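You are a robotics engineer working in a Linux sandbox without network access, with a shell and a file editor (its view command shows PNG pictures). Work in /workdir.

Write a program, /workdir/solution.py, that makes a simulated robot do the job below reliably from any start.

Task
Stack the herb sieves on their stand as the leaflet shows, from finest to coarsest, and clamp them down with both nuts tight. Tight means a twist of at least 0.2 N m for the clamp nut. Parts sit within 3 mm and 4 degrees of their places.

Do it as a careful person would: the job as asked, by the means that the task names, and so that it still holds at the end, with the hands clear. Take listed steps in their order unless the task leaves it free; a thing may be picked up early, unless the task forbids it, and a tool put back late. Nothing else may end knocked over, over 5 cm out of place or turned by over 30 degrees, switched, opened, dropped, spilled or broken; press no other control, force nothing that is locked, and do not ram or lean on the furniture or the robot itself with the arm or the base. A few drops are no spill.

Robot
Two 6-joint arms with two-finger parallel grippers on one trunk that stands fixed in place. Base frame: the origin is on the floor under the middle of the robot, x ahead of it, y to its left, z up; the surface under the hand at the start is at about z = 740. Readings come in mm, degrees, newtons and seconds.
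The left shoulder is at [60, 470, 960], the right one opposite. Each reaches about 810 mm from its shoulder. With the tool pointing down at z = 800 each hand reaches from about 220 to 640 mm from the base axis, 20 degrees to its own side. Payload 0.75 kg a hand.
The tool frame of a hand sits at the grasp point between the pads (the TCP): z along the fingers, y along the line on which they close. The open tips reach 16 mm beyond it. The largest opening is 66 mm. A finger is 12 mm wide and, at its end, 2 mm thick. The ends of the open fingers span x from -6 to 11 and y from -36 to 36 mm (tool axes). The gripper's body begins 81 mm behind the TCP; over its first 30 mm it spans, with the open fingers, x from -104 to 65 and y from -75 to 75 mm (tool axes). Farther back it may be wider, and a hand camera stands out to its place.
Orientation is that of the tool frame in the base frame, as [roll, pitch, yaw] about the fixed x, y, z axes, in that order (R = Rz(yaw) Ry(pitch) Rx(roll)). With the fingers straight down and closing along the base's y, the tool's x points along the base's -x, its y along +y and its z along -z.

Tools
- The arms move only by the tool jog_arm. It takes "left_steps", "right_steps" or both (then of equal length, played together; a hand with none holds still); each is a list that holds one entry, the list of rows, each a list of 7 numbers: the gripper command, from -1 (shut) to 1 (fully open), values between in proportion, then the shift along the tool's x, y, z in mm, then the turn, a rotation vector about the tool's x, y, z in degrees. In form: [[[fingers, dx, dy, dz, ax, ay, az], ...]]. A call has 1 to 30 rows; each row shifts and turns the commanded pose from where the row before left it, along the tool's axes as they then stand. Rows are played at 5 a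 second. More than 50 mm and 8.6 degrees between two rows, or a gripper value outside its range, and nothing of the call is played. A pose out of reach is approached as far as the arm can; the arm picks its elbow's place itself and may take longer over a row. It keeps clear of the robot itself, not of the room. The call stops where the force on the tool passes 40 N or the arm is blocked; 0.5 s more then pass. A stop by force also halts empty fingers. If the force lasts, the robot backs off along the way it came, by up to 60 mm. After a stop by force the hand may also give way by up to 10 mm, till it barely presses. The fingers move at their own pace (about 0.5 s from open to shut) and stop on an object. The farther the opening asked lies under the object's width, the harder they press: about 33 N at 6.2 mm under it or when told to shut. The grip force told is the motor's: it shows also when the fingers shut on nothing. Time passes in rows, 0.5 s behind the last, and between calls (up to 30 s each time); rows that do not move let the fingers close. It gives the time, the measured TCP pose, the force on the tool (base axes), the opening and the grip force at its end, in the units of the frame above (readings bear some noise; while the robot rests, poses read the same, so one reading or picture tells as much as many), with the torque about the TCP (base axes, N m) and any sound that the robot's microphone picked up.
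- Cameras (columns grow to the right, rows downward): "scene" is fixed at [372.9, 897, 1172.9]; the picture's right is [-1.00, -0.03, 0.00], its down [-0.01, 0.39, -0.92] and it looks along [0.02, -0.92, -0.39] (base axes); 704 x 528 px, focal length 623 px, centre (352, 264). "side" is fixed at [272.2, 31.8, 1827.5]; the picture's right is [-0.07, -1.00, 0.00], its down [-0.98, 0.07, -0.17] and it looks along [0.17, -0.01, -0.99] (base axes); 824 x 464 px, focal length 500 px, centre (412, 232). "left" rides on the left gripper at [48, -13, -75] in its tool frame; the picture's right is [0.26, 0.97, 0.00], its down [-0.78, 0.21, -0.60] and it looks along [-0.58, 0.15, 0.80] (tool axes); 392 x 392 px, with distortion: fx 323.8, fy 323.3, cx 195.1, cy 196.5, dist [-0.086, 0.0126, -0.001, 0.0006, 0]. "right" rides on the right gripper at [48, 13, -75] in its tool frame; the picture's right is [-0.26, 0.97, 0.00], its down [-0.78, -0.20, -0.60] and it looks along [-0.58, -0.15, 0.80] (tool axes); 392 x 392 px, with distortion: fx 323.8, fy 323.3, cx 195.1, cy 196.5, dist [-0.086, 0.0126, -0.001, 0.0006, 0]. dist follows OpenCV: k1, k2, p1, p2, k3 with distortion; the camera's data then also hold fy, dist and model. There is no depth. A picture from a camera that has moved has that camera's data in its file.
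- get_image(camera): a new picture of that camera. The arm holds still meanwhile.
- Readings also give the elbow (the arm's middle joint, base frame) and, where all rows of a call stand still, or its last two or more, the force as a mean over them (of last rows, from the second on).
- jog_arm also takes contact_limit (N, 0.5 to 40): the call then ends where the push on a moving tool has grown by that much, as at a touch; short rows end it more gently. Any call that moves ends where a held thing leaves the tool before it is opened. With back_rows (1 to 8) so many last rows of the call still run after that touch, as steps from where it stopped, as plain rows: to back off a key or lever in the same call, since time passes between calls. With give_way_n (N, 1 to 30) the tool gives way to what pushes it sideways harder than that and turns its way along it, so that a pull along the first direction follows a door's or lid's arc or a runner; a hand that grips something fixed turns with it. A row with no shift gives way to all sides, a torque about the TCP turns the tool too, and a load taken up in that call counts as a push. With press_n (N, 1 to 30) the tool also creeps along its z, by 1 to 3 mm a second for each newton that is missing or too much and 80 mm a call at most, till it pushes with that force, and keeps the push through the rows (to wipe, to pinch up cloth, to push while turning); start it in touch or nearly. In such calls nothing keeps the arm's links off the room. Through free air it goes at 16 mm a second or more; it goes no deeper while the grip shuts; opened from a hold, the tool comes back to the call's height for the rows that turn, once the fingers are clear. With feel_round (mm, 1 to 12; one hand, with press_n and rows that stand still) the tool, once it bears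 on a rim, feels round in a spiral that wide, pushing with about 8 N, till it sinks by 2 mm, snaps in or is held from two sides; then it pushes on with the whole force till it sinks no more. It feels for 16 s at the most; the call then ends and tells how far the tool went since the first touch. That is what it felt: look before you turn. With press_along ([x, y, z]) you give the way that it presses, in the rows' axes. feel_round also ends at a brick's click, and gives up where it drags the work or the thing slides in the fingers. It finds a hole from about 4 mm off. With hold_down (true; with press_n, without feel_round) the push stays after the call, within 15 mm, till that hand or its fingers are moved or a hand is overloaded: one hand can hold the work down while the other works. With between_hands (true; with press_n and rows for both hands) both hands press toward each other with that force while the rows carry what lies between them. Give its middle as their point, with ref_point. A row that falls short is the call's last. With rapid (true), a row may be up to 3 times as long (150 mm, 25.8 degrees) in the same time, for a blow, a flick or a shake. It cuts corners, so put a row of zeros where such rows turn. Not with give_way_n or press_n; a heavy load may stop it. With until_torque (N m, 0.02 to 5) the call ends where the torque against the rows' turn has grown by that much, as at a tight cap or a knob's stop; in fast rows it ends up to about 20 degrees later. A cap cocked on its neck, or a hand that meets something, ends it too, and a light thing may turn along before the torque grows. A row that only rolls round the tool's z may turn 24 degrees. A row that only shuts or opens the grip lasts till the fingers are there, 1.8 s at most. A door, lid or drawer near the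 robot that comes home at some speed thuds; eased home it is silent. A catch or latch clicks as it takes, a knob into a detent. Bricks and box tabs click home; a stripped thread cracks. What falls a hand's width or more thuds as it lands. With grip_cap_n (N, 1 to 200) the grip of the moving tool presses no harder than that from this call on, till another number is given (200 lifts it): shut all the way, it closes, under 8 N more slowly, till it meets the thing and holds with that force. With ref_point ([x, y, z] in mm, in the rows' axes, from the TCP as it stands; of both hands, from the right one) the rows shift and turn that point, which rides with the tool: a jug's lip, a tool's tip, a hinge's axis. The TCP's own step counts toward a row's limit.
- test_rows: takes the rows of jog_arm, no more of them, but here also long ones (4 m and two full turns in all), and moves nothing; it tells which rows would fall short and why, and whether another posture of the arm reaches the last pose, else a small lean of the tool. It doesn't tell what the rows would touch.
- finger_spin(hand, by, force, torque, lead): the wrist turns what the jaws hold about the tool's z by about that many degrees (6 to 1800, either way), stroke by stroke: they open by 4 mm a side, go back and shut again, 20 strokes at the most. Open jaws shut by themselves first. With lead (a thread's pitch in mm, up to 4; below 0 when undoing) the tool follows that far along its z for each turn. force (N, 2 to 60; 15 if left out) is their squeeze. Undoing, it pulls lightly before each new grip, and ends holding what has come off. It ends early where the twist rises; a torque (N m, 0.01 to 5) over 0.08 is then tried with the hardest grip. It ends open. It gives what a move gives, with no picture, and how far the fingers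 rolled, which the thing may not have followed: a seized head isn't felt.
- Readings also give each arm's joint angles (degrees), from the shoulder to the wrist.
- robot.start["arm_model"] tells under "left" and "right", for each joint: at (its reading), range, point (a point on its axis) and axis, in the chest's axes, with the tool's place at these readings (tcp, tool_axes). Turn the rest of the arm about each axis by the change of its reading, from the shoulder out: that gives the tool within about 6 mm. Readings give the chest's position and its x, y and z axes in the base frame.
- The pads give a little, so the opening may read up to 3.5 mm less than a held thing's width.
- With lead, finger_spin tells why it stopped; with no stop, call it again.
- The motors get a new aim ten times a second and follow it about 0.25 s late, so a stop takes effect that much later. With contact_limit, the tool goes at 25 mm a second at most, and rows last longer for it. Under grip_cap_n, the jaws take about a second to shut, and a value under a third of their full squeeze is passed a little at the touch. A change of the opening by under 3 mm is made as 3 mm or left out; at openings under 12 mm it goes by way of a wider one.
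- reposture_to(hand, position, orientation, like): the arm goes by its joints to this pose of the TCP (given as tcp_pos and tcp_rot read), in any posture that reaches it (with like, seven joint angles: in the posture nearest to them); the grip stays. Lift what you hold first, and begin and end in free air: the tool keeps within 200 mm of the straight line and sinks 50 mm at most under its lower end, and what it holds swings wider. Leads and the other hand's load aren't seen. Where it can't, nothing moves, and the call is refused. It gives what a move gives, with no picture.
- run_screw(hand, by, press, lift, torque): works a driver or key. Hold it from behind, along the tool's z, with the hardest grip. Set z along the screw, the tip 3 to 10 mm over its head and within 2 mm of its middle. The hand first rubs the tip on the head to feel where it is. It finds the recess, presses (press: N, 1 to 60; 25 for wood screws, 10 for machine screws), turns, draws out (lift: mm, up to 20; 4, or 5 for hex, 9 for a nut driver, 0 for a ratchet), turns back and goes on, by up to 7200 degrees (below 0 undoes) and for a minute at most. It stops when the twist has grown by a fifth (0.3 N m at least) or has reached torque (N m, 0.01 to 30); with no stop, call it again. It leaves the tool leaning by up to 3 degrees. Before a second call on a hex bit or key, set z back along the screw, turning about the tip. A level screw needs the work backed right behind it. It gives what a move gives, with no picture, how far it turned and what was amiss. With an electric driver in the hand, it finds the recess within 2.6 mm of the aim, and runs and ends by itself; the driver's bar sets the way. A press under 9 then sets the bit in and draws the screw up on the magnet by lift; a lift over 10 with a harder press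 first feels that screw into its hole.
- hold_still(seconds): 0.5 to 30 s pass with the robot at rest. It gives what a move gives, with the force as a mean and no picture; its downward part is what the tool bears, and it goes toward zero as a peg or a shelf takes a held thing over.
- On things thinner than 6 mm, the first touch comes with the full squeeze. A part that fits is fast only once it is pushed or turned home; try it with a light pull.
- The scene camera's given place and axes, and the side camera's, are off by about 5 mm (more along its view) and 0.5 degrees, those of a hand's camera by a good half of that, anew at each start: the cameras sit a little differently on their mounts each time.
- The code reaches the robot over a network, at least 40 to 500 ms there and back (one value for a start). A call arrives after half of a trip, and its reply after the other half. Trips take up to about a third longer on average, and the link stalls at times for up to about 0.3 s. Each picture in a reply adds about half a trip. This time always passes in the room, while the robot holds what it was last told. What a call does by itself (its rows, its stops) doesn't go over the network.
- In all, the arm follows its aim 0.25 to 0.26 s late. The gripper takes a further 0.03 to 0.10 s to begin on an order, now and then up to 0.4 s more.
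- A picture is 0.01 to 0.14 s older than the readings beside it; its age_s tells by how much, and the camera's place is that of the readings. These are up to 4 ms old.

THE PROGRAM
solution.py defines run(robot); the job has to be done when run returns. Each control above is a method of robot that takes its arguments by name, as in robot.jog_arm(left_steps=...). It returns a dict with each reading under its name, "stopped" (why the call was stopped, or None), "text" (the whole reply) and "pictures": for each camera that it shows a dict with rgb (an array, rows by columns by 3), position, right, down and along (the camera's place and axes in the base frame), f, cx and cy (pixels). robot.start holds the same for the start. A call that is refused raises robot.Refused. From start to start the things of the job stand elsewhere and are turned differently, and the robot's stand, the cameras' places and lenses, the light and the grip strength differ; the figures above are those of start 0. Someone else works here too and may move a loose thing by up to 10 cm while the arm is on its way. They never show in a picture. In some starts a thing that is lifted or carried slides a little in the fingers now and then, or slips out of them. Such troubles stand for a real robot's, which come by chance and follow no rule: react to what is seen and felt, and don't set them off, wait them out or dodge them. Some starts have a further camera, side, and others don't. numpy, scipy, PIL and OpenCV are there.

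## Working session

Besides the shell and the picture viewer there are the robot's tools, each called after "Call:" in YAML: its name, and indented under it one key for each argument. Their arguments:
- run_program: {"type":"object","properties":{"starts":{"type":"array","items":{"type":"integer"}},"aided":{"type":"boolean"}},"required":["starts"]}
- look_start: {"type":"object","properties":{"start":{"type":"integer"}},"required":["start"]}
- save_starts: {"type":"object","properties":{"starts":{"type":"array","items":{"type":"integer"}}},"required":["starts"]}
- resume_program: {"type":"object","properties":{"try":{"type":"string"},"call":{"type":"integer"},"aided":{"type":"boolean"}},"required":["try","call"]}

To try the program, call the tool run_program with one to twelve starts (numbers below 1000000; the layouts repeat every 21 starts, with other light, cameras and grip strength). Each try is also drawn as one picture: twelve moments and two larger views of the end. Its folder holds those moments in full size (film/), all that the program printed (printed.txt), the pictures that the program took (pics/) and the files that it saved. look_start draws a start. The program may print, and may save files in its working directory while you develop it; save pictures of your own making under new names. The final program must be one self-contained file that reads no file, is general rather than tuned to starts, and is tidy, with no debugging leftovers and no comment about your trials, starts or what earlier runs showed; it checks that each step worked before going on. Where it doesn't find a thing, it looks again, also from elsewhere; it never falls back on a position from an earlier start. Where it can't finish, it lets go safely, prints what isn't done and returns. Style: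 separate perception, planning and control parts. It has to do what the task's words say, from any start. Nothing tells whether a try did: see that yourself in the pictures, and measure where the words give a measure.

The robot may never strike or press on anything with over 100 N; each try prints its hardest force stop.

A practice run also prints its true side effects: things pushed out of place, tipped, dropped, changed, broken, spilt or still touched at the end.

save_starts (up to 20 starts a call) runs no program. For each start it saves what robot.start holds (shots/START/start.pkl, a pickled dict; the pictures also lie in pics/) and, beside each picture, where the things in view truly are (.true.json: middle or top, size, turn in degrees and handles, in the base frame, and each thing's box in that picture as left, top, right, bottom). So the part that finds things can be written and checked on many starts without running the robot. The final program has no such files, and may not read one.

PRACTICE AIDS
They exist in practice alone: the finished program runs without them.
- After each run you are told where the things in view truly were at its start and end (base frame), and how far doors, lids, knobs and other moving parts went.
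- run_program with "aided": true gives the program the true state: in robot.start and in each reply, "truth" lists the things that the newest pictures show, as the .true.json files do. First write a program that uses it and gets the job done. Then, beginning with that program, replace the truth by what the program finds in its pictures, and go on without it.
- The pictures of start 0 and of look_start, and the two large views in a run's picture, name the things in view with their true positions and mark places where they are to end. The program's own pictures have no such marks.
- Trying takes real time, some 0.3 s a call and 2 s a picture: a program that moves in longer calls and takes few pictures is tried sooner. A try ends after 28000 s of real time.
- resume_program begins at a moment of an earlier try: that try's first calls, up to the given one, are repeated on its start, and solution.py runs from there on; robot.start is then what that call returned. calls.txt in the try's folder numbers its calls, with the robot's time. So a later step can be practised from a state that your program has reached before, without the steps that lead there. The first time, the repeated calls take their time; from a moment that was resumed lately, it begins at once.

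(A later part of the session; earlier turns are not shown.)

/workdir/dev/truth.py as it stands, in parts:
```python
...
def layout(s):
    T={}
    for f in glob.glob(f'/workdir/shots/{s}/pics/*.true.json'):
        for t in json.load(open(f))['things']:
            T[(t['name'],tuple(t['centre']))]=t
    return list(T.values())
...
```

```bash
cd /workdir && ls . dev runs shots | head -120 && cat dev/base.py
```

```text
.:
dev
pics
runs
shots
solution.py
start0
v

dev:
base.py
cam.py
data.py
e1.py
e2.py
e3.py
e4.py
e5.py
mock.py
mont.py
truth.py

runs:
003_start9
004_start0
005_start0
006_start0
007_start11
007_start2
007_start4
007_start9
008_start6
009_start6

shots:
0
1
10
11
12
13
14
15
16
17
18
19
2
20
21
22
23
24
25
26
27
28
29
3
30
31
32
33
34
35
36
37
38
39
4
5
6
7
8
9
import math, pickle, time
import numpy as np, cv2
from scipy.spatial.transform import Rotation as Rot
np.set_printoptions(precision=1, suppress=True, linewidth=200)
def rpy(a): return Rot.from_euler('xyz', a, degrees=True).as_matrix()
def rv(a): return Rot.from_rotvec(np.radians(a)).as_matrix()
def vec(R): return np.degrees(Rot.from_matrix(R).as_rotvec())
DOWN = np.diag([-1., 1., -1.])
def tool(heading=0, tilt=0, roll=0):
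    return rv([0,0,heading]) @ rv([0,-tilt,0]) @ DOWN @ rv([0,0,roll])
class Log:
    def __init__(s, robot): s.r=robot; s.log=[('start',{},robot.start)]; s.start=robot.start; s.Refused=robot.Refused
    def __getattr__(s,n):
        f=getattr(s.r,n)
        def g(**k):
            t=time.time(); o=f(**k); s.log.append((n,k,o)); return o
        return g
    def save(s,name='log.pkl'): pickle.dump(s.log,open(name,'wb'))
class Arm:
    def __init__(s, robot, h):
        s.r=robot; s.h=h; s.rd=robot.start; s.p,s.R=s.meas(); s.g=1.0
    def meas(s): return np.array(s.rd[s.h+'_tcp_pos']), rpy(s.rd[s.h+'_tcp_rot'])
    def rows(s,p,R,g,step=25,ang=6):
        d=np.array(p,float)-s.p; w=vec(s.R.T@R)
        n=max(1,int(math.ceil(max(np.linalg.norm(d)/step,np.linalg.norm(w)/ang))))
        out=[];Rc=s.R
        for i in range(n):
            out.append([g]+list(Rc.T@d/n)+list(w/n)); Rc=Rc@rv(w/n)
        return [[float(x) for x in r] for r in out]
    def go(s,p,R=None,g=None,step=25,ang=6,still=0,quiet=False,**k):
        R=s.R if R is None else R; s.g=s.g if g is None else g
        rows=s.rows(p,R,s.g,step,ang)+[[s.g,0,0,0,0,0,0]]*still
        for i in range(0,len(rows),30):
            s.rd=s.r.jog_arm(**{s.h+'_steps':[rows[i:i+30]]},**k)
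            if s.rd['stopped']: break
        s.p=np.array(p,float); s.R=R
        if not quiet: s.show()
        return s.rd
    def show(s,tag=''):
        m,M=s.meas()
        print(tag,s.h,'t',s.rd['time'],'cmd',s.p,'err',m-s.p,'rot',vec(M@s.R.T),'F',s.rd[s.h+'_contact_force'],'T',s.rd[s.h+'_wrist_torque'],'open',s.rd[s.h+'_opening'],'q',s.rd[s.h+'_joint angles'],s.rd['stopped'] or '',list(s.rd.get('pictures',{})))
# kinematics
SH={'left':np.array([60.,470,960]),'right':np.array([60.,-470,960])}
UP,FORE,HAND,BEND=305.9,300.0,199.7,11.3
def Rx(a): c,s=math.cos(math.radians(a)),math.sin(math.radians(a)); return np.array([[1,0,0],[0,c,-s],[0,s,c]])
def Ry(a): c,s=math.cos(math.radians(a)),math.sin(math.radians(a)); return np.array([[c,0,s],[0,1,0],[-s,0,c]])
def Rz(a): c,s=math.cos(math.radians(a)),math.sin(math.radians(a)); return np.array([[c,-s,0],[s,c,0],[0,0,1]])
TOOLC=np.array([[0,0,1.],[0,1,0],[-1,0,0]])
def q6(q): return np.array([q[0],q[1],q[3],q[4],q[5],q[6]],float)
def fk(h,q):
    s=1 if h=='right' else -1
    A=Rz(s*q[0]); e=SH[h]+A@Ry(q[1]+BEND)@[0,0,UP]
    B=A@Ry(q[1]+q[2]-90); w=e+B[:,0]*FORE
    R=B@Rx(s*q[3])@Ry(q[4])@Rx(s*q[5])@TOOLC
    return w+R[:,2]*HAND,R
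def ik(h,p,R,flip=False):
    s=1 if h=='right' else -1
    w=np.array(p)-R[:,2]*HAND-SH[h]; r=math.hypot(w[0],w[1]); d=math.hypot(r,w[2])
    if d>UP+FORE-.5: return None
    a=math.degrees(math.acos((UP*UP+d*d-FORE*FORE)/(2*UP*d))); b=math.degrees(math.acos((UP*UP+FORE*FORE-d*d)/(2*UP*FORE)))
    phi=math.degrees(math.atan2(w[1],w[0])); q2=90-math.degrees(math.atan2(w[2],r))-a-BEND; q3=180-b+BEND
    M=(Rz(phi)@Ry(q2+q3-90)).T@R@TOOLC.T
    q5=math.degrees(math.acos(np.clip(M[0,0],-1,1))); k=-1 if flip else 1
    r4=math.degrees(math.atan2(k*M[1,0],-k*M[2,0])); r6=math.degrees(math.atan2(k*M[0,1],k*M[0,2]))
    return np.array([s*phi,q2,q3,s*r4,k*q5,s*r6])
CAMP={'left':np.array([48.,-13,-75]),'right':np.array([48.,13,-75])}
def look(h,target,dist,heading,tilt,roll=0):
    R=tool(heading,tilt,roll); al=np.array([-.58,.15 if h=='left' else -.15,.8]); al/=np.linalg.norm(al)
    return np.array(target)-R@(CAMP[h]+al*dist),R
def jmove(s,p,R,g=None,step=40,ang=7,flip=False):
    """joint-space path"""
    s.g=s.g if g is None else g
    qm=q6(s.rd[s.h+'_joint angles'])
    q0=ik(s.h,s.p,s.R,qm[4]<0); q1=ik(s.h,p,R,flip)
    assert q1 is not None, 'unreachable'
    P=[fk(s.h,q0+(q1-q0)*t) for t in np.linspace(0,1,21)]
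    m=max(max(np.linalg.norm(b[0]-a[0])/step,np.linalg.norm(vec(a[1].T@b[1]))/ang) for a,b in zip(P,P[1:]))
    n=max(1,int(math.ceil(20*m))); rows=[]
    for t in np.linspace(0,1,n+1)[1:]:
        a,A=fk(s.h,q0+(q1-q0)*t)
        rows.append([float(x) for x in [s.g,*(s.R.T@(a-s.p)),*vec(s.R.T@A)]]); s.p,s.R=a,A
    for i in range(0,n,30):
        s.rd=s.r.jog_arm(**{s.h+'_steps':[rows[i:i+30]]})
        if s.rd['stopped']: break
    s.show('J')
Arm.jmove=jmove
def settle(s,p,R=None,n=3,tol=1.0,**k):
    R=s.R if R is None else R
    s.go(p,R,quiet=True,**k)
    for i in range(n):
        m,M=s.meas()
        if np.linalg.norm(m-p)<tol: break
        s.go(s.p+(p-m),(R@M.T)@s.R,quiet=True)
    s.show('S'); print('     left over',s.meas()[0]-p)
Arm.settle=settle
def things(o,name): return [t for t in o['truth'] if t['name']==name]
def tell(o,name): print('   truth',[(t['centre'],t['yaw'],t['tilt'],t['foot_top_z']) for t in things(o,name)])
def hand_spheres(h,opening=66):
    S=[]; y0=opening/2; cy=-13 if h=='left' else 13
    for z in (13,5,-5,-17,-30,-44,-58):
        r=max(2.5,(2+(16-z)*.3)/2); w=6+(16-z)*.29
        for s in(-1,1):
            for e in(-1,1): S.append([2+e*(w-r),s*(y0+r),z,r])
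    S+=[[x,y,-85,17] for x in(-10,10) for y in range(-60,61,20)]+[[x,y,-98,12] for x in(-25,25) for y in(-30,0,30)]
    S+=[[53,cy,-80,16],[32,cy*.6,-88,9],[-50,0,-128,18],[-8,0,-120,34],[-5,0,-160,42],[0,0,-200,42]]+[[x,y,z,22] for x,z in((-100,-118),(-78,-126)) for y in(-8,8)]
    return np.array(S,float)
def arm_spheres(h,q,opening=66):
    s=1 if h=='right' else -1
    p,R=fk(h,q); S=hand_spheres(h,opening); P=p+S[:,:3]@R.T
    e=SH[h]+Rz(s*q[0])@Ry(q[1]+BEND)@[0,0,UP]; w=p-R[:,2]*HAND
    A=[[*(w+(e-w)*t),42 if t<.4 else 30] for t in np.linspace(.15,1,7)]+[[*(e+(SH[h]-e)*t),32] for t in np.linspace(.15,.75,5)]
    return np.vstack([np.c_[P,S[:,3]],A])
def gap(S,cyl,other=None):
    """cyl rows: x,y,r,top"""
    d=np.hypot(S[:,None,0]-cyl[:,0],S[:,None,1]-cyl[:,1])-cyl[:,2]; z=S[:,None,2]-cyl[:,3]
    g=(np.where((d>0)&(z>0),np.hypot(d,z),np.maximum(d,z))-S[:,None,3]).min()
    if other is not None: g=min(g,(np.linalg.norm(S[:,None,:3]-other[:,:3],axis=2)-S[:,None,3]-other[:,3]).min())
    return g
LIM=np.array([[-175,175],[-104,70],[14,172],[-170,170],[-100,120],[-170,170]])
def truth_cyl(T):
    C=[[400,0,5000,740]]
    for t in T:
        x,y,_=t['centre']
        if t['name']=='sieve stand': C+=[[x,y+66,4,954],[x,y-66,4,954],[x,y,100,762]]; C+=[[x+270+200,y+dy,200,1010] for dy in range(-400,101,100)]+[[x+180+200,y+dy,200,860] for dy in range(-400,101,100)]
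        elif t['name']!='leaflet': C.append([x,y,max(t['size'][:2])/2,t['foot_top_z'][1]])
    return np.array(C,float)
```

```bash
cd /workdir && cat dev/cam.py dev/data.py dev/truth.py dev/mock.py dev/mont.py; cat dev/e3.py | head -120
```

```text
from base import *
class Cam:
    def __init__(s,d):
        s.t=np.array(d['position'],float); M=np.array([d['right'],d['down'],d['along']],float).T
        u,_,v=np.linalg.svd(M); s.R=u@v; s.fx=d['f']; s.fy=d.get('fy',d['f']); s.cx=d['cx']; s.cy=d['cy']; s.k=np.array(d.get('dist',np.zeros(5)),float); s.rgb=d['rgb']
    def proj(s,P,R=None,t=None):
        Q=(np.asarray(P,float)-(s.t if t is None else t))@(s.R if R is None else R)
        z=np.maximum(Q[...,2],1e-3); x=Q[...,0]/z; y=Q[...,1]/z; r=np.minimum(x*x+y*y,2.0); k1,k2,p1,p2,k3=s.k
        g=1+r*(k1+r*(k2+r*k3))
        return np.stack([s.fx*(x*g+2*p1*x*y+p2*(r+2*x*x))+s.cx,s.fy*(y*g+p1*(r+2*y*y)+2*p2*x*y)+s.cy],-1)
    def ray(s,uv,R=None):
        uv=np.asarray(uv,float); K=np.array([[s.fx,0,s.cx],[0,s.fy,s.cy],[0,0,1]])
        n=cv2.undistortPoints(uv.reshape(-1,1,2),K,s.k).reshape(uv.shape)
        d=np.concatenate([n,np.ones(n.shape[:-1]+(1,))],-1)@(s.R if R is None else R).T
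        return d/np.linalg.norm(d,axis=-1,keepdims=True)
    def onz(s,uv,z):
        d=s.ray(uv); return s.t+d*((z-s.t[2])/d[...,2:])
from cam import *
def shots(run):
    """(hand, cam dict, readings, truth) of each hand picture of a run"""
    log=pickle.load(open(f'/workdir/runs/{run}/log.pkl','rb')); out=[]; rd=log[0][2]
    for n,k,o in log:
        if 'left_tcp_pos' in o: rd=o
        if n=='get_image' and k['camera'] in('left','right'): out.append((k['camera'],o['pictures'][k['camera']],rd,o.get('truth')))
    return out
import json,glob,pickle,numpy as np
def layout(s):
    T={}
    for f in glob.glob(f'/workdir/shots/{s}/pics/*.true.json'):
        for t in json.load(open(f))['things']:
            T[(t['name'],tuple(t['centre']))]=t
    return list(T.values())
def start(s): return pickle.load(open(f'/workdir/shots/{s}/start.pkl','rb'))
import sys,runpy,copy,io,contextlib,os; sys.path.insert(0,'/workdir/dev')
from base import *
import truth
class Refused(Exception): pass
class Mock:
    Refused=Refused
    def __init__(s,n):
        s.start=truth.start(n); s.start['truth']=truth.layout(n); s.o=dict(s.start)
        s.P={h:(np.array(s.o[h+'_tcp_pos']),rpy(s.o[h+'_tcp_rot'])) for h in('left','right')}
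    def jog_arm(s,**k):
        for h in('left','right'):
            if h+'_steps' in k:
                p,R=s.P[h]; rows=k[h+'_steps'][0]; assert len(rows)<=30
                for r in rows:
                    assert np.linalg.norm(r[1:4])<=50 and (np.linalg.norm(r[4:])<=8.6 or (r[4]==r[5]==0 and abs(r[6])<=24)) and abs(r[0])<=1,r
                    p=p+R@r[1:4]; R=R@rv(r[4:]); q=ik(h,p,R,s.o[h+'_joint angles'][5]<0)
                    if q is None: print('OUT OF REACH',h,p,file=sys.stderr)
                    else: s.o[h+'_joint angles']=[q[0],q[1],0,*q[2:]]
                s.P[h]=(p,R); s.o[h+'_tcp_pos']=list(p); s.o[h+'_tcp_rot']=list(Rot.from_matrix(R).as_euler('xyz',degrees=True))
        return dict(s.o)
    def __getattr__(s,n): return lambda **k: dict(s.o)
if __name__=='__main__':
    os.chdir('/tmp')
    with contextlib.redirect_stdout(io.StringIO()):
        runpy.run_path('/workdir/solution.py')['run'](Mock(int(sys.argv[1])))
    print('dry run ok')
import sys, cv2, numpy as np
def montage(ims, cols, out, scale=1.0):
    ims=[cv2.imread(i) if isinstance(i,str) else i for i in ims]
    ims=[cv2.resize(i,None,fx=scale,fy=scale,interpolation=cv2.INTER_AREA if scale<1 else cv2.INTER_CUBIC) for i in ims]
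    h=max(i.shape[0] for i in ims); w=max(i.shape[1] for i in ims)
    rows=(len(ims)+cols-1)//cols
    M=np.zeros((rows*h,cols*w,3),np.uint8)
    for k,i in enumerate(ims):
        r,c=divmod(k,cols); M[r*h:r*h+i.shape[0],c*w:c*w+i.shape[1]]=i
    cv2.imwrite(out,M)
if __name__=='__main__':
    montage(sys.argv[4:],int(sys.argv[2]),sys.argv[1],float(sys.argv[3]))
def run(robot):
    r=Log(robot); A={h:Arm(r,h) for h in('left','right')}
    rng=np.random.default_rng(1); T=robot.start['truth']; cyl=truth_cyl(T); t0=time.time()
    def cur(h): return ik(h,A[h].p,A[h].R)
    def free(h,q0,q1):
        o='left' if h=='right' else 'right'; O=arm_spheres(o,cur(o))
        return all(gap(arm_spheres(h,q0+(q1-q0)*t),cyl,O)>25 for t in np.linspace(0.05,1,15))
    try:
        for h in A: A[h].jmove([330,np.sign(SH[h][1])*440,1050],tool(0,0))
        for h in A:
            a=A[h]; n=0; home=cur(h)
            while n<22:
                t=T[rng.integers(len(T))]
                if t['name'] in('leaflet','clamp nut'): continue
                c=np.array([*t['centre'][:2],760.]); az=math.degrees(math.atan2(c[1]-SH[h][1],c[0]-60))
                p,R=look(h,c+[*rng.uniform(-40,40,2),0],rng.uniform(170,380),az+rng.uniform(-50,50),rng.uniform(-30,40),rng.uniform(-25,25))
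                q=ik(h,p,R)
                if q is None or (q<LIM[:,0]).any() or (q>LIM[:,1]).any() or q[4]<15 or q[2]<25 or not free(h,cur(h),q): continue
                a.jmove(p,R); r.get_image(camera=h); n+=1
                if n%6==0:
                    for sg in(1,-1):
                        a.jmove(*fk(h,q+sg*np.array([1.5,1.5,-1.5,3,3,3]))); a.jmove(p,R); r.get_image(camera=h)
            for k in range(200):
                q=home if k==0 else ik(h,A[h].p+rng.uniform(-100,100,3)+[0,0,100],A[h].R)
                if q is not None and free(h,cur(h),q) and free(h,q,home): a.jmove(*fk(h,q)); a.jmove(*fk(h,home)); break
        print('real',time.time()-t0)
    finally:
        r.save()
```

View /workdir/start0/pics/000_scene.png

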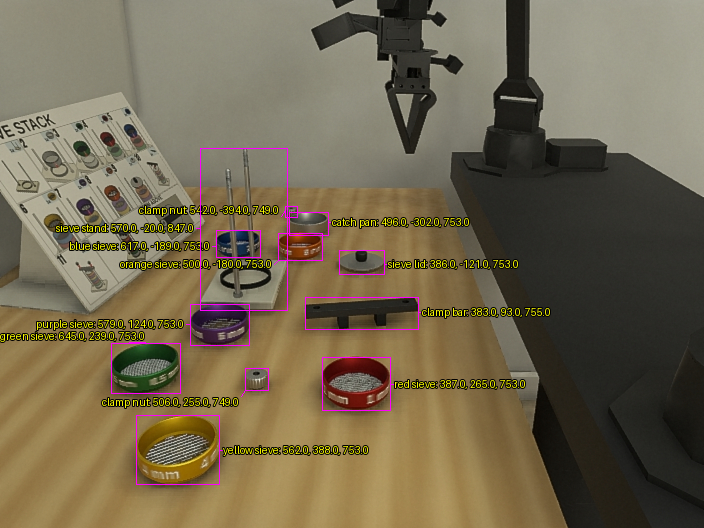

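View /workdir/start0/pics/000_side.png

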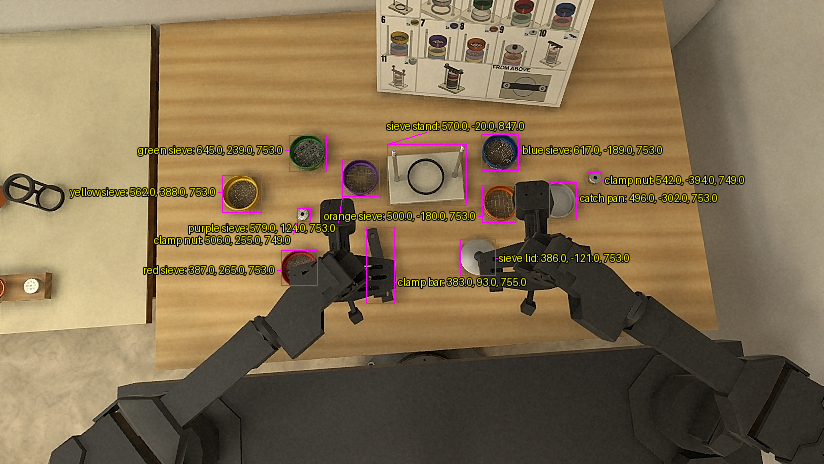

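```bash
cd /workdir && ls runs/007_start4 runs/007_start4/pics | head -80; ls v | head -80; python3 - <<'E'
import sys; sys.path.insert(0,'dev')
from truth import *
for s in range(21):
    L=layout(s)
    print(s, ' '.join(f"{t['name'].replace('herb ','')[:10]}({t['centre'][0]},{t['centre'][1]},{t['yaw']})" for t in L))
E
```

```text
runs/007_start4:
calls.txt
film
film.png
log.pkl
pics
printed.txt
solution.py

runs/007_start4/pics:
000_left.json
000_left.png
000_right.json
000_right.png
000_scene.json
000_scene.png
000_side.json
000_side.png
005_left.json
005_left.png
007_left.json
007_left.png
010_left.json
010_left.png
012_left.json
012_left.png
015_left.json
015_left.png
018_left.json
018_left.png
021_left.json
021_left.png
024_left.json
024_left.png
027_left.json
027_left.png
029_left.json
029_left.png
031_left.json
031_left.png
033_left.json
033_left.png
036_left.json
036_left.png
038_left.json
038_left.png
041_left.json
041_left.png
045_left.json
045_left.png
047_left.json
047_left.png
049_left.json
049_left.png
052_left.json
052_left.png
054_left.json
054_left.png
056_left.json
056_left.png
059_left.json
059_left.png
062_left.json
062_left.png
065_left.json
065_left.png
068_left.json
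068_left.png
070_left.json
070_left.png
072_left.json
072_left.png
074_left.json
074_left.png
079_right.json
079_right.png
082_right.json
082_right.png
084_right.json
084_right.png
a.png
0 catch pan(496.0,-302.0,66.0) green siev(645.0,239.0,104.0) red sieve(387.0,265.0,95.0) blue sieve(617.0,-189.0,-161.0) yellow sie(562.0,388.0,-147.0) purple sie(579.0,124.0,-97.0) orange sie(500.0,-180.0,-90.0) sieve lid(386.0,-121.0,40.0) clamp bar(383.0,93.0,-170.0) clamp nut(506.0,255.0,-75.0) clamp nut(542.0,-394.0,-166.0) sieve stan(570.0,-20.0,-90.0)
1 catch pan(348.0,-248.0,-172.0) green siev(355.0,24.0,-48.0) red sieve(337.0,168.0,-49.0) blue sieve(650.0,-183.0,-166.0) yellow sie(727.0,233.0,84.0) purple sie(621.0,154.0,-174.0) orange sie(349.0,-382.0,-34.0) sieve lid(626.0,-299.0,-92.0) clamp bar(372.0,-132.0,155.0) clamp nut(514.0,354.0,-29.0) clamp nut(572.0,-427.0,-87.0) sieve stan(570.0,-20.0,-90.0)
2 catch pan(324.0,-124.0,-150.0) green siev(320.0,238.0,168.0) red sieve(412.0,426.0,42.0) blue sieve(434.0,-393.0,66.0) yellow sie(641.0,330.0,-109.0) purple sie(674.0,194.0,-169.0) orange sie(321.0,56.0,58.0) sieve lid(591.0,-227.0,108.0) clamp bar(420.0,71.0,-88.0) clamp nut(523.0,320.0,-60.0) clamp nut(610.0,84.0,88.0) sieve stan(520.0,80.0,-90.0)
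3 catch pan(269.0,-20.0,38.0) green siev(447.0,277.0,-3.0) red sieve(406.0,509.0,54.0) blue sieve(427.0,-259.0,122.0) yellow sie(600.0,323.0,144.0) purple sie(577.0,193.0,126.0) orange sie(558.0,-142.0,123.0) sieve lid(584.0,-400.0,-37.0) clamp bar(411.0,58.0,-103.0) clamp nut(372.0,287.0,84.0) clamp nut(284.0,-270.0,71.0) sieve stan(520.0,30.0,-90.0)
4 catch pan(392.0,-332.0,104.0) green siev(328.0,108.0,91.0) red sieve(472.0,303.0,167.0) blue sieve(659.0,-319.0,37.0) yellow sie(566.0,466.0,-156.0) purple sie(697.0,203.0,13.0) orange sie(385.0,-181.0,7.0) sieve lid(609.0,-167.0,68.0) clamp bar(377.0,-43.0,139.0) clamp nut(558.0,245.0,82.0) clamp nut(527.0,-324.0,-99.0) sieve stan(570.0,30.0,-90.0)
5 catch pan(405.0,-459.0,-168.0) green siev(387.0,-208.0,-124.0) red sieve(446.0,274.0,-72.0) blue sieve(620.0,-418.0,175.0) yellow sie(479.0,121.0,179.0) purple sie(536.0,-8.0,-114.0) orange sie(360.0,-335.0,150.0) sieve lid(493.0,-578.0,-89.0) clamp bar(653.0,-165.0,-103.0) clamp nut(386.0,4.0,-66.0) clamp nut(618.0,-292.0,-114.0) sieve stan(520.0,-170.0,-90.0)
6 catch pan(670.0,-123.0,94.0) green siev(489.0,-18.0,100.0) red sieve(374.0,161.0,-52.0) blue sieve(594.0,-368.0,-60.0) yellow sie(650.0,98.0,-161.0) purple sie(342.0,-50.0,20.0) orange sie(382.0,-326.0,-83.0) sieve lid(385.0,-481.0,159.0) clamp bar(362.0,-201.0,-177.0) clamp nut(569.0,-30.0,24.0) clamp nut(305.0,-146.0,64.0) sieve stan(520.0,-170.0,-90.0)
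7 catch pan(572.0,-371.0,-171.0) green siev(479.0,224.0,90.0) red sieve(540.0,330.0,-13.0) blue sieve(540.0,-115.0,14.0) yellow sie(360.0,411.0,-125.0) purple sie(638.0,201.0,110.0) orange sie(361.0,143.0,14.0) sieve lid(541.0,-249.0,-62.0) clamp bar(406.0,-150.0,-75.0) clamp nut(376.0,233.0,159.0) clamp nut(456.0,-400.0,-156.0) sieve stan(520.0,30.0,-90.0)
8 catch pan(321.0,-317.0,-161.0) green siev(728.0,235.0,160.0) red sieve(357.0,344.0,143.0) blue sieve(636.0,-156.0,99.0) yellow sie(367.0,197.0,75.0) purple sie(588.0,139.0,-57.0) orange sie(466.0,-247.0,-46.0) sieve lid(631.0,-310.0,54.0) clamp bar(416.0,-92.0,77.0) clamp nut(405.0,91.0,-177.0) clamp nut(524.0,-423.0,25.0) sieve stan(520.0,-70.0,-90.0)
9 catch pan(497.0,-246.0,99.0) green siev(324.0,129.0,83.0) red sieve(510.0,229.0,-99.0) blue sieve(561.0,-364.0,90.0) yellow sie(683.0,259.0,113.0) purple sie(693.0,114.0,106.0) orange sie(567.0,-129.0,170.0) sieve lid(609.0,-239.0,169.0) clamp bar(368.0,-126.0,-169.0) clamp nut(418.0,265.0,-132.0) clamp nut(332.0,-66.0,78.0) sieve stan(520.0,30.0,-90.0)
10 catch pan(378.0,-319.0,-68.0) green siev(385.0,6.0,20.0) red sieve(391.0,191.0,80.0) blue sieve(574.0,-215.0,176.0) yellow sie(522.0,318.0,38.0) purple sie(673.0,117.0,88.0) orange sie(488.0,-520.0,82.0) sieve lid(673.0,-241.0,92.0) clamp bar(415.0,-173.0,38.0) clamp nut(420.0,105.0,-158.0) clamp nut(598.0,-443.0,-168.0) sieve stan(570.0,-70.0,-90.0)
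11 catch pan(271.0,-250.0,12.0) green siev(455.0,185.0,-90.0) red sieve(440.0,324.0,150.0) blue sieve(604.0,-118.0,-178.0) yellow sie(678.0,221.0,7.0) purple sie(565.0,219.0,-93.0) orange sie(277.0,-4.0,65.0) sieve lid(592.0,-301.0,31.0) clamp bar(396.0,52.0,61.0) clamp nut(488.0,433.0,74.0) clamp nut(455.0,-189.0,-83.0) sieve stan(520.0,30.0,-90.0)
12 catch pan(534.0,-294.0,-136.0) green siev(271.0,174.0,-93.0) red sieve(376.0,283.0,6.0) blue sieve(273.0,29.0,-161.0) yellow sie(331.0,486.0,121.0) purple sie(526.0,-38.0,-160.0) orange sie(395.0,78.0,16.0) sieve lid(563.0,-168.0,-2.0) clamp bar(362.0,374.0,8.0) clamp nut(610.0,444.0,-165.0) clamp nut(667.0,120.0,-2.0) sieve stan(520.0,130.0,-90.0)
13 catch pan(359.0,-307.0,-62.0) green siev(273.0,175.0,53.0) red sieve(343.0,336.0,-119.0) blue sieve(601.0,-144.0,-79.0) yellow sie(591.0,345.0,117.0) purple sie(657.0,136.0,95.0) orange sie(316.0,-62.0,168.0) sieve lid(441.0,-165.0,-172.0) clamp bar(432.0,32.0,-87.0) clamp nut(541.0,195.0,52.0) clamp nut(600.0,-256.0,47.0) sieve stan(520.0,30.0,-90.0) leaflet(798.0,-158.0,-81.0)
14 catch pan(406.0,-278.0,-20.0) green siev(412.0,110.0,-119.0) red sieve(617.0,374.0,-67.0) blue sieve(581.0,-209.0,60.0) yellow sie(555.0,164.0,-69.0) purple sie(694.0,141.0,71.0) orange sie(417.0,-146.0,-157.0) sieve lid(629.0,-335.0,-34.0) clamp bar(285.0,41.0,59.0) clamp nut(470.0,269.0,126.0) clamp nut(505.0,-496.0,146.0) sieve stan(570.0,-20.0,-90.0)
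15 catch pan(354.0,-198.0,88.0) green siev(676.0,289.0,166.0) red sieve(273.0,324.0,47.0) blue sieve(290.0,-301.0,93.0) yellow sie(403.0,408.0,107.0) purple sie(611.0,-103.0,-15.0) orange sie(387.0,12.0,-32.0) sieve lid(586.0,-239.0,-148.0) clamp bar(414.0,243.0,-41.0) clamp nut(643.0,181.0,-124.0) clamp nut(461.0,-161.0,130.0) sieve stan(520.0,80.0,-90.0)
16 catch pan(281.0,-346.0,3.0) green siev(323.0,106.0,-148.0) red sieve(454.0,191.0,104.0) blue sieve(523.0,-139.0,84.0) yellow sie(681.0,380.0,-40.0) purple sie(660.0,89.0,-103.0) orange sie(363.0,-176.0,-37.0) sieve lid(523.0,-254.0,125.0) clamp bar(679.0,232.0,22.0) clamp nut(512.0,391.0,-51.0) clamp nut(379.0,-283.0,-40.0) sieve stan(520.0,30.0,-90.0)
17 catch pan(517.0,-334.0,-136.0) green siev(354.0,234.0,7.0) red sieve(486.0,233.0,-85.0) blue sieve(610.0,-175.0,-78.0) yellow sie(612.0,318.0,163.0) purple sie(654.0,150.0,-165.0) orange sie(313.0,74.0,27.0) sieve lid(389.0,-142.0,48.0) clamp bar(431.0,71.0,-90.0) clamp nut(379.0,406.0,121.0) clamp nut(368.0,-353.0,152.0) sieve stan(520.0,30.0,-90.0)
18 catch pan(618.0,-395.0,-170.0) green siev(752.0,349.0,98.0) red sieve(566.0,371.0,-152.0) blue sieve(678.0,-134.0,-70.0) yellow sie(374.0,55.0,-105.0) purple sie(705.0,206.0,21.0) orange sie(399.0,-61.0,-100.0) sieve lid(599.0,-266.0,96.0) clamp bar(459.0,214.0,73.0) clamp nut(551.0,212.0,47.0) clamp nut(597.0,-190.0,-77.0) sieve stan(620.0,30.0,-90.0)
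19 catch pan(507.0,-269.0,120.0) green siev(496.0,182.0,-90.0) red sieve(271.0,324.0,-133.0) blue sieve(541.0,-139.0,117.0) yellow sie(599.0,347.0,-37.0) purple sie(655.0,201.0,-16.0) orange sie(381.0,99.0,165.0) sieve lid(375.0,-369.0,165.0) clamp bar(316.0,-60.0,162.0) clamp nut(487.0,367.0,-149.0) clamp nut(297.0,-137.0,-84.0) sieve stan(520.0,30.0,-90.0)
20 catch pan(388.0,-134.0,84.0) green siev(441.0,174.0,-101.0) red sieve(385.0,287.0,94.0) blue sieve(641.0,-132.0,-84.0) yellow sie(623.0,350.0,-71.0) purple sie(629.0,185.0,-80.0) orange sie(532.0,-162.0,-87.0) sieve lid(670.0,-253.0,71.0) clamp bar(471.0,13.0,99.0) clamp nut(336.0,58.0,-121.0) clamp nut(508.0,-332.0,137.0) sieve stan(570.0,30.0,-90.0)
```

```bash
cd /workdir && python3 dev/mont.py v/a.png 4 1.0 $(ls runs/007_start4/pics/*_left.png | sed -n '2,13p') && ls runs/004_start0/pics runs/006_start0/pics | grep png | tr '\n' ' '
```

```text
000_left.png 000_right.png 000_scene.png 000_side.png 004_left.png 007_left.png 009_left.png 011_left.png 044_left.png 046_left.png 050_left.png 052_left.png 056_left.png 057_scene.png 061_right.png 063_right.png 065_right.png 068_right.png 071_right.png 072_scene.png 074_right.png 075_scene.png 000_left.png 000_right.png 000_scene.png 000_side.png 006_left.png 011_left.png 014_left.png 016_left.png 018_left.png 022_right.png 024_right.png 026_right.png 040_left.png 045_left.png 048_left.png 051_left.png 054_right.png 056_right.png 070_right.png 073_right.png 076_right.png 079_right.png 082_left.png 084_left.png 097_right.png 099_right.png 101_right.png 104_right.png 106_right.png 
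```

View /workdir/v/a.png

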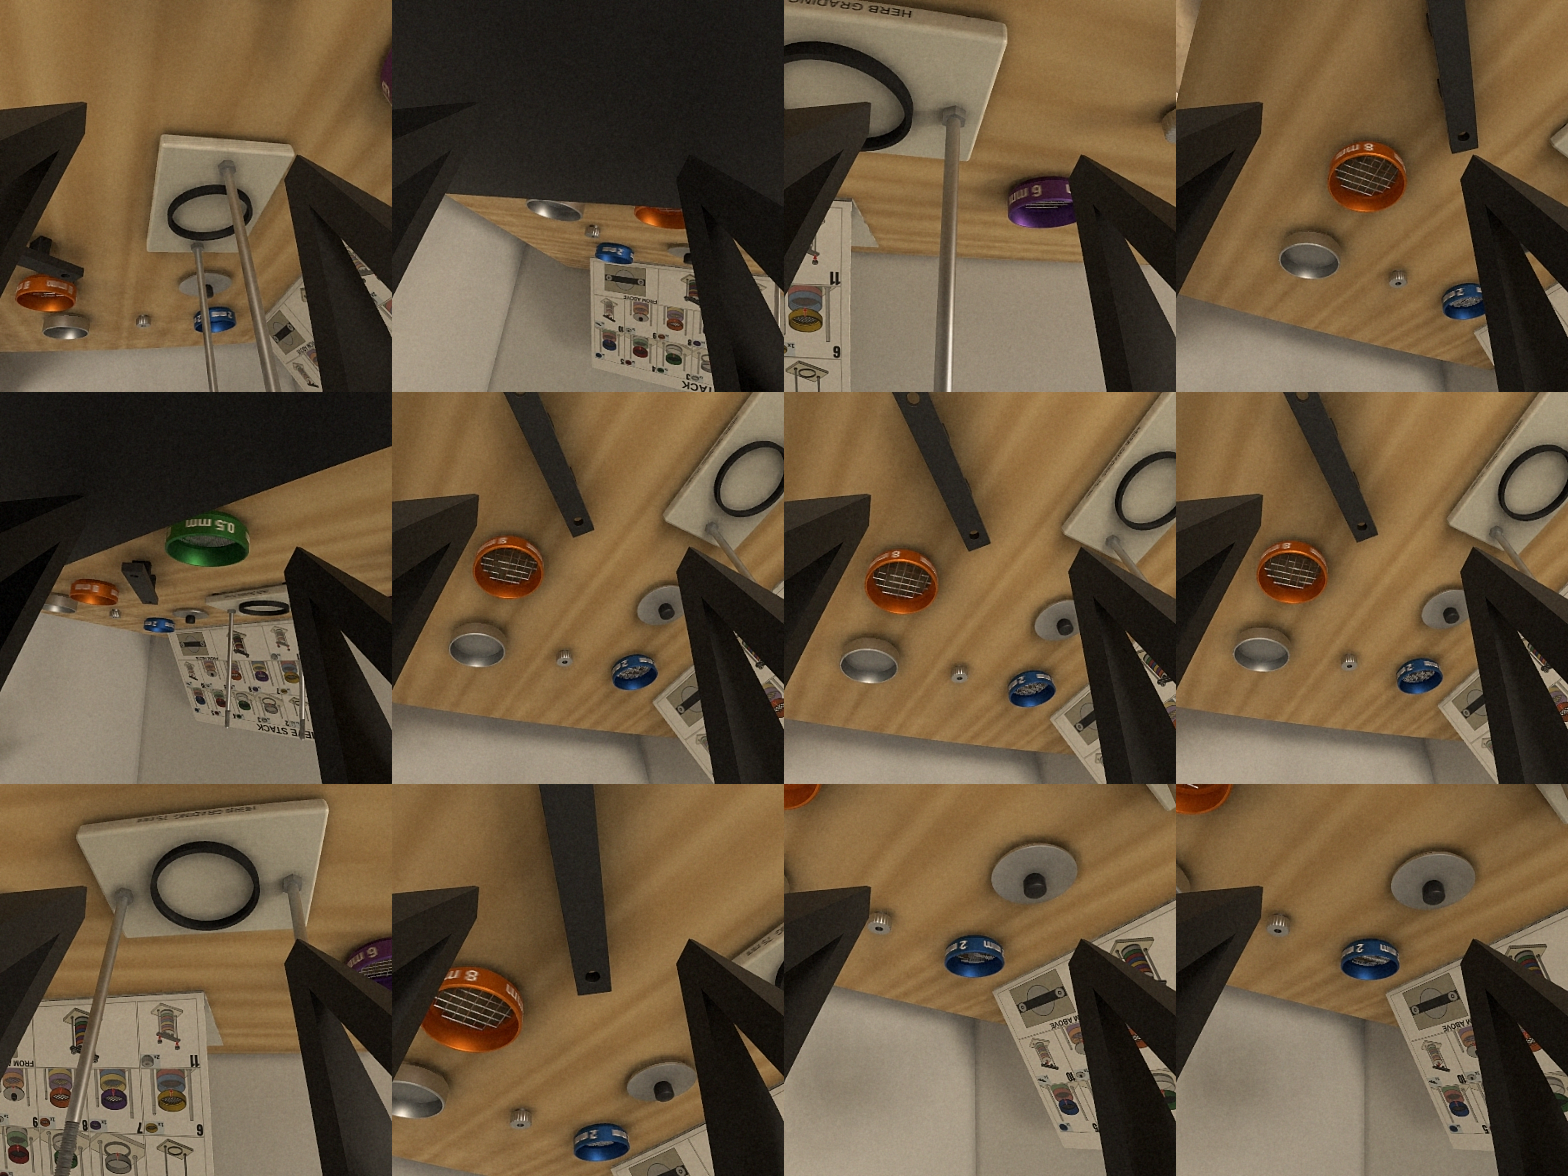

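```bash
cd /workdir && python3 dev/mont.py v/a.png 4 1.0 $(ls runs/006_start0/pics/*.png | grep -v 000_ | sed -n '1,16p')
```

```text
(no output)
```

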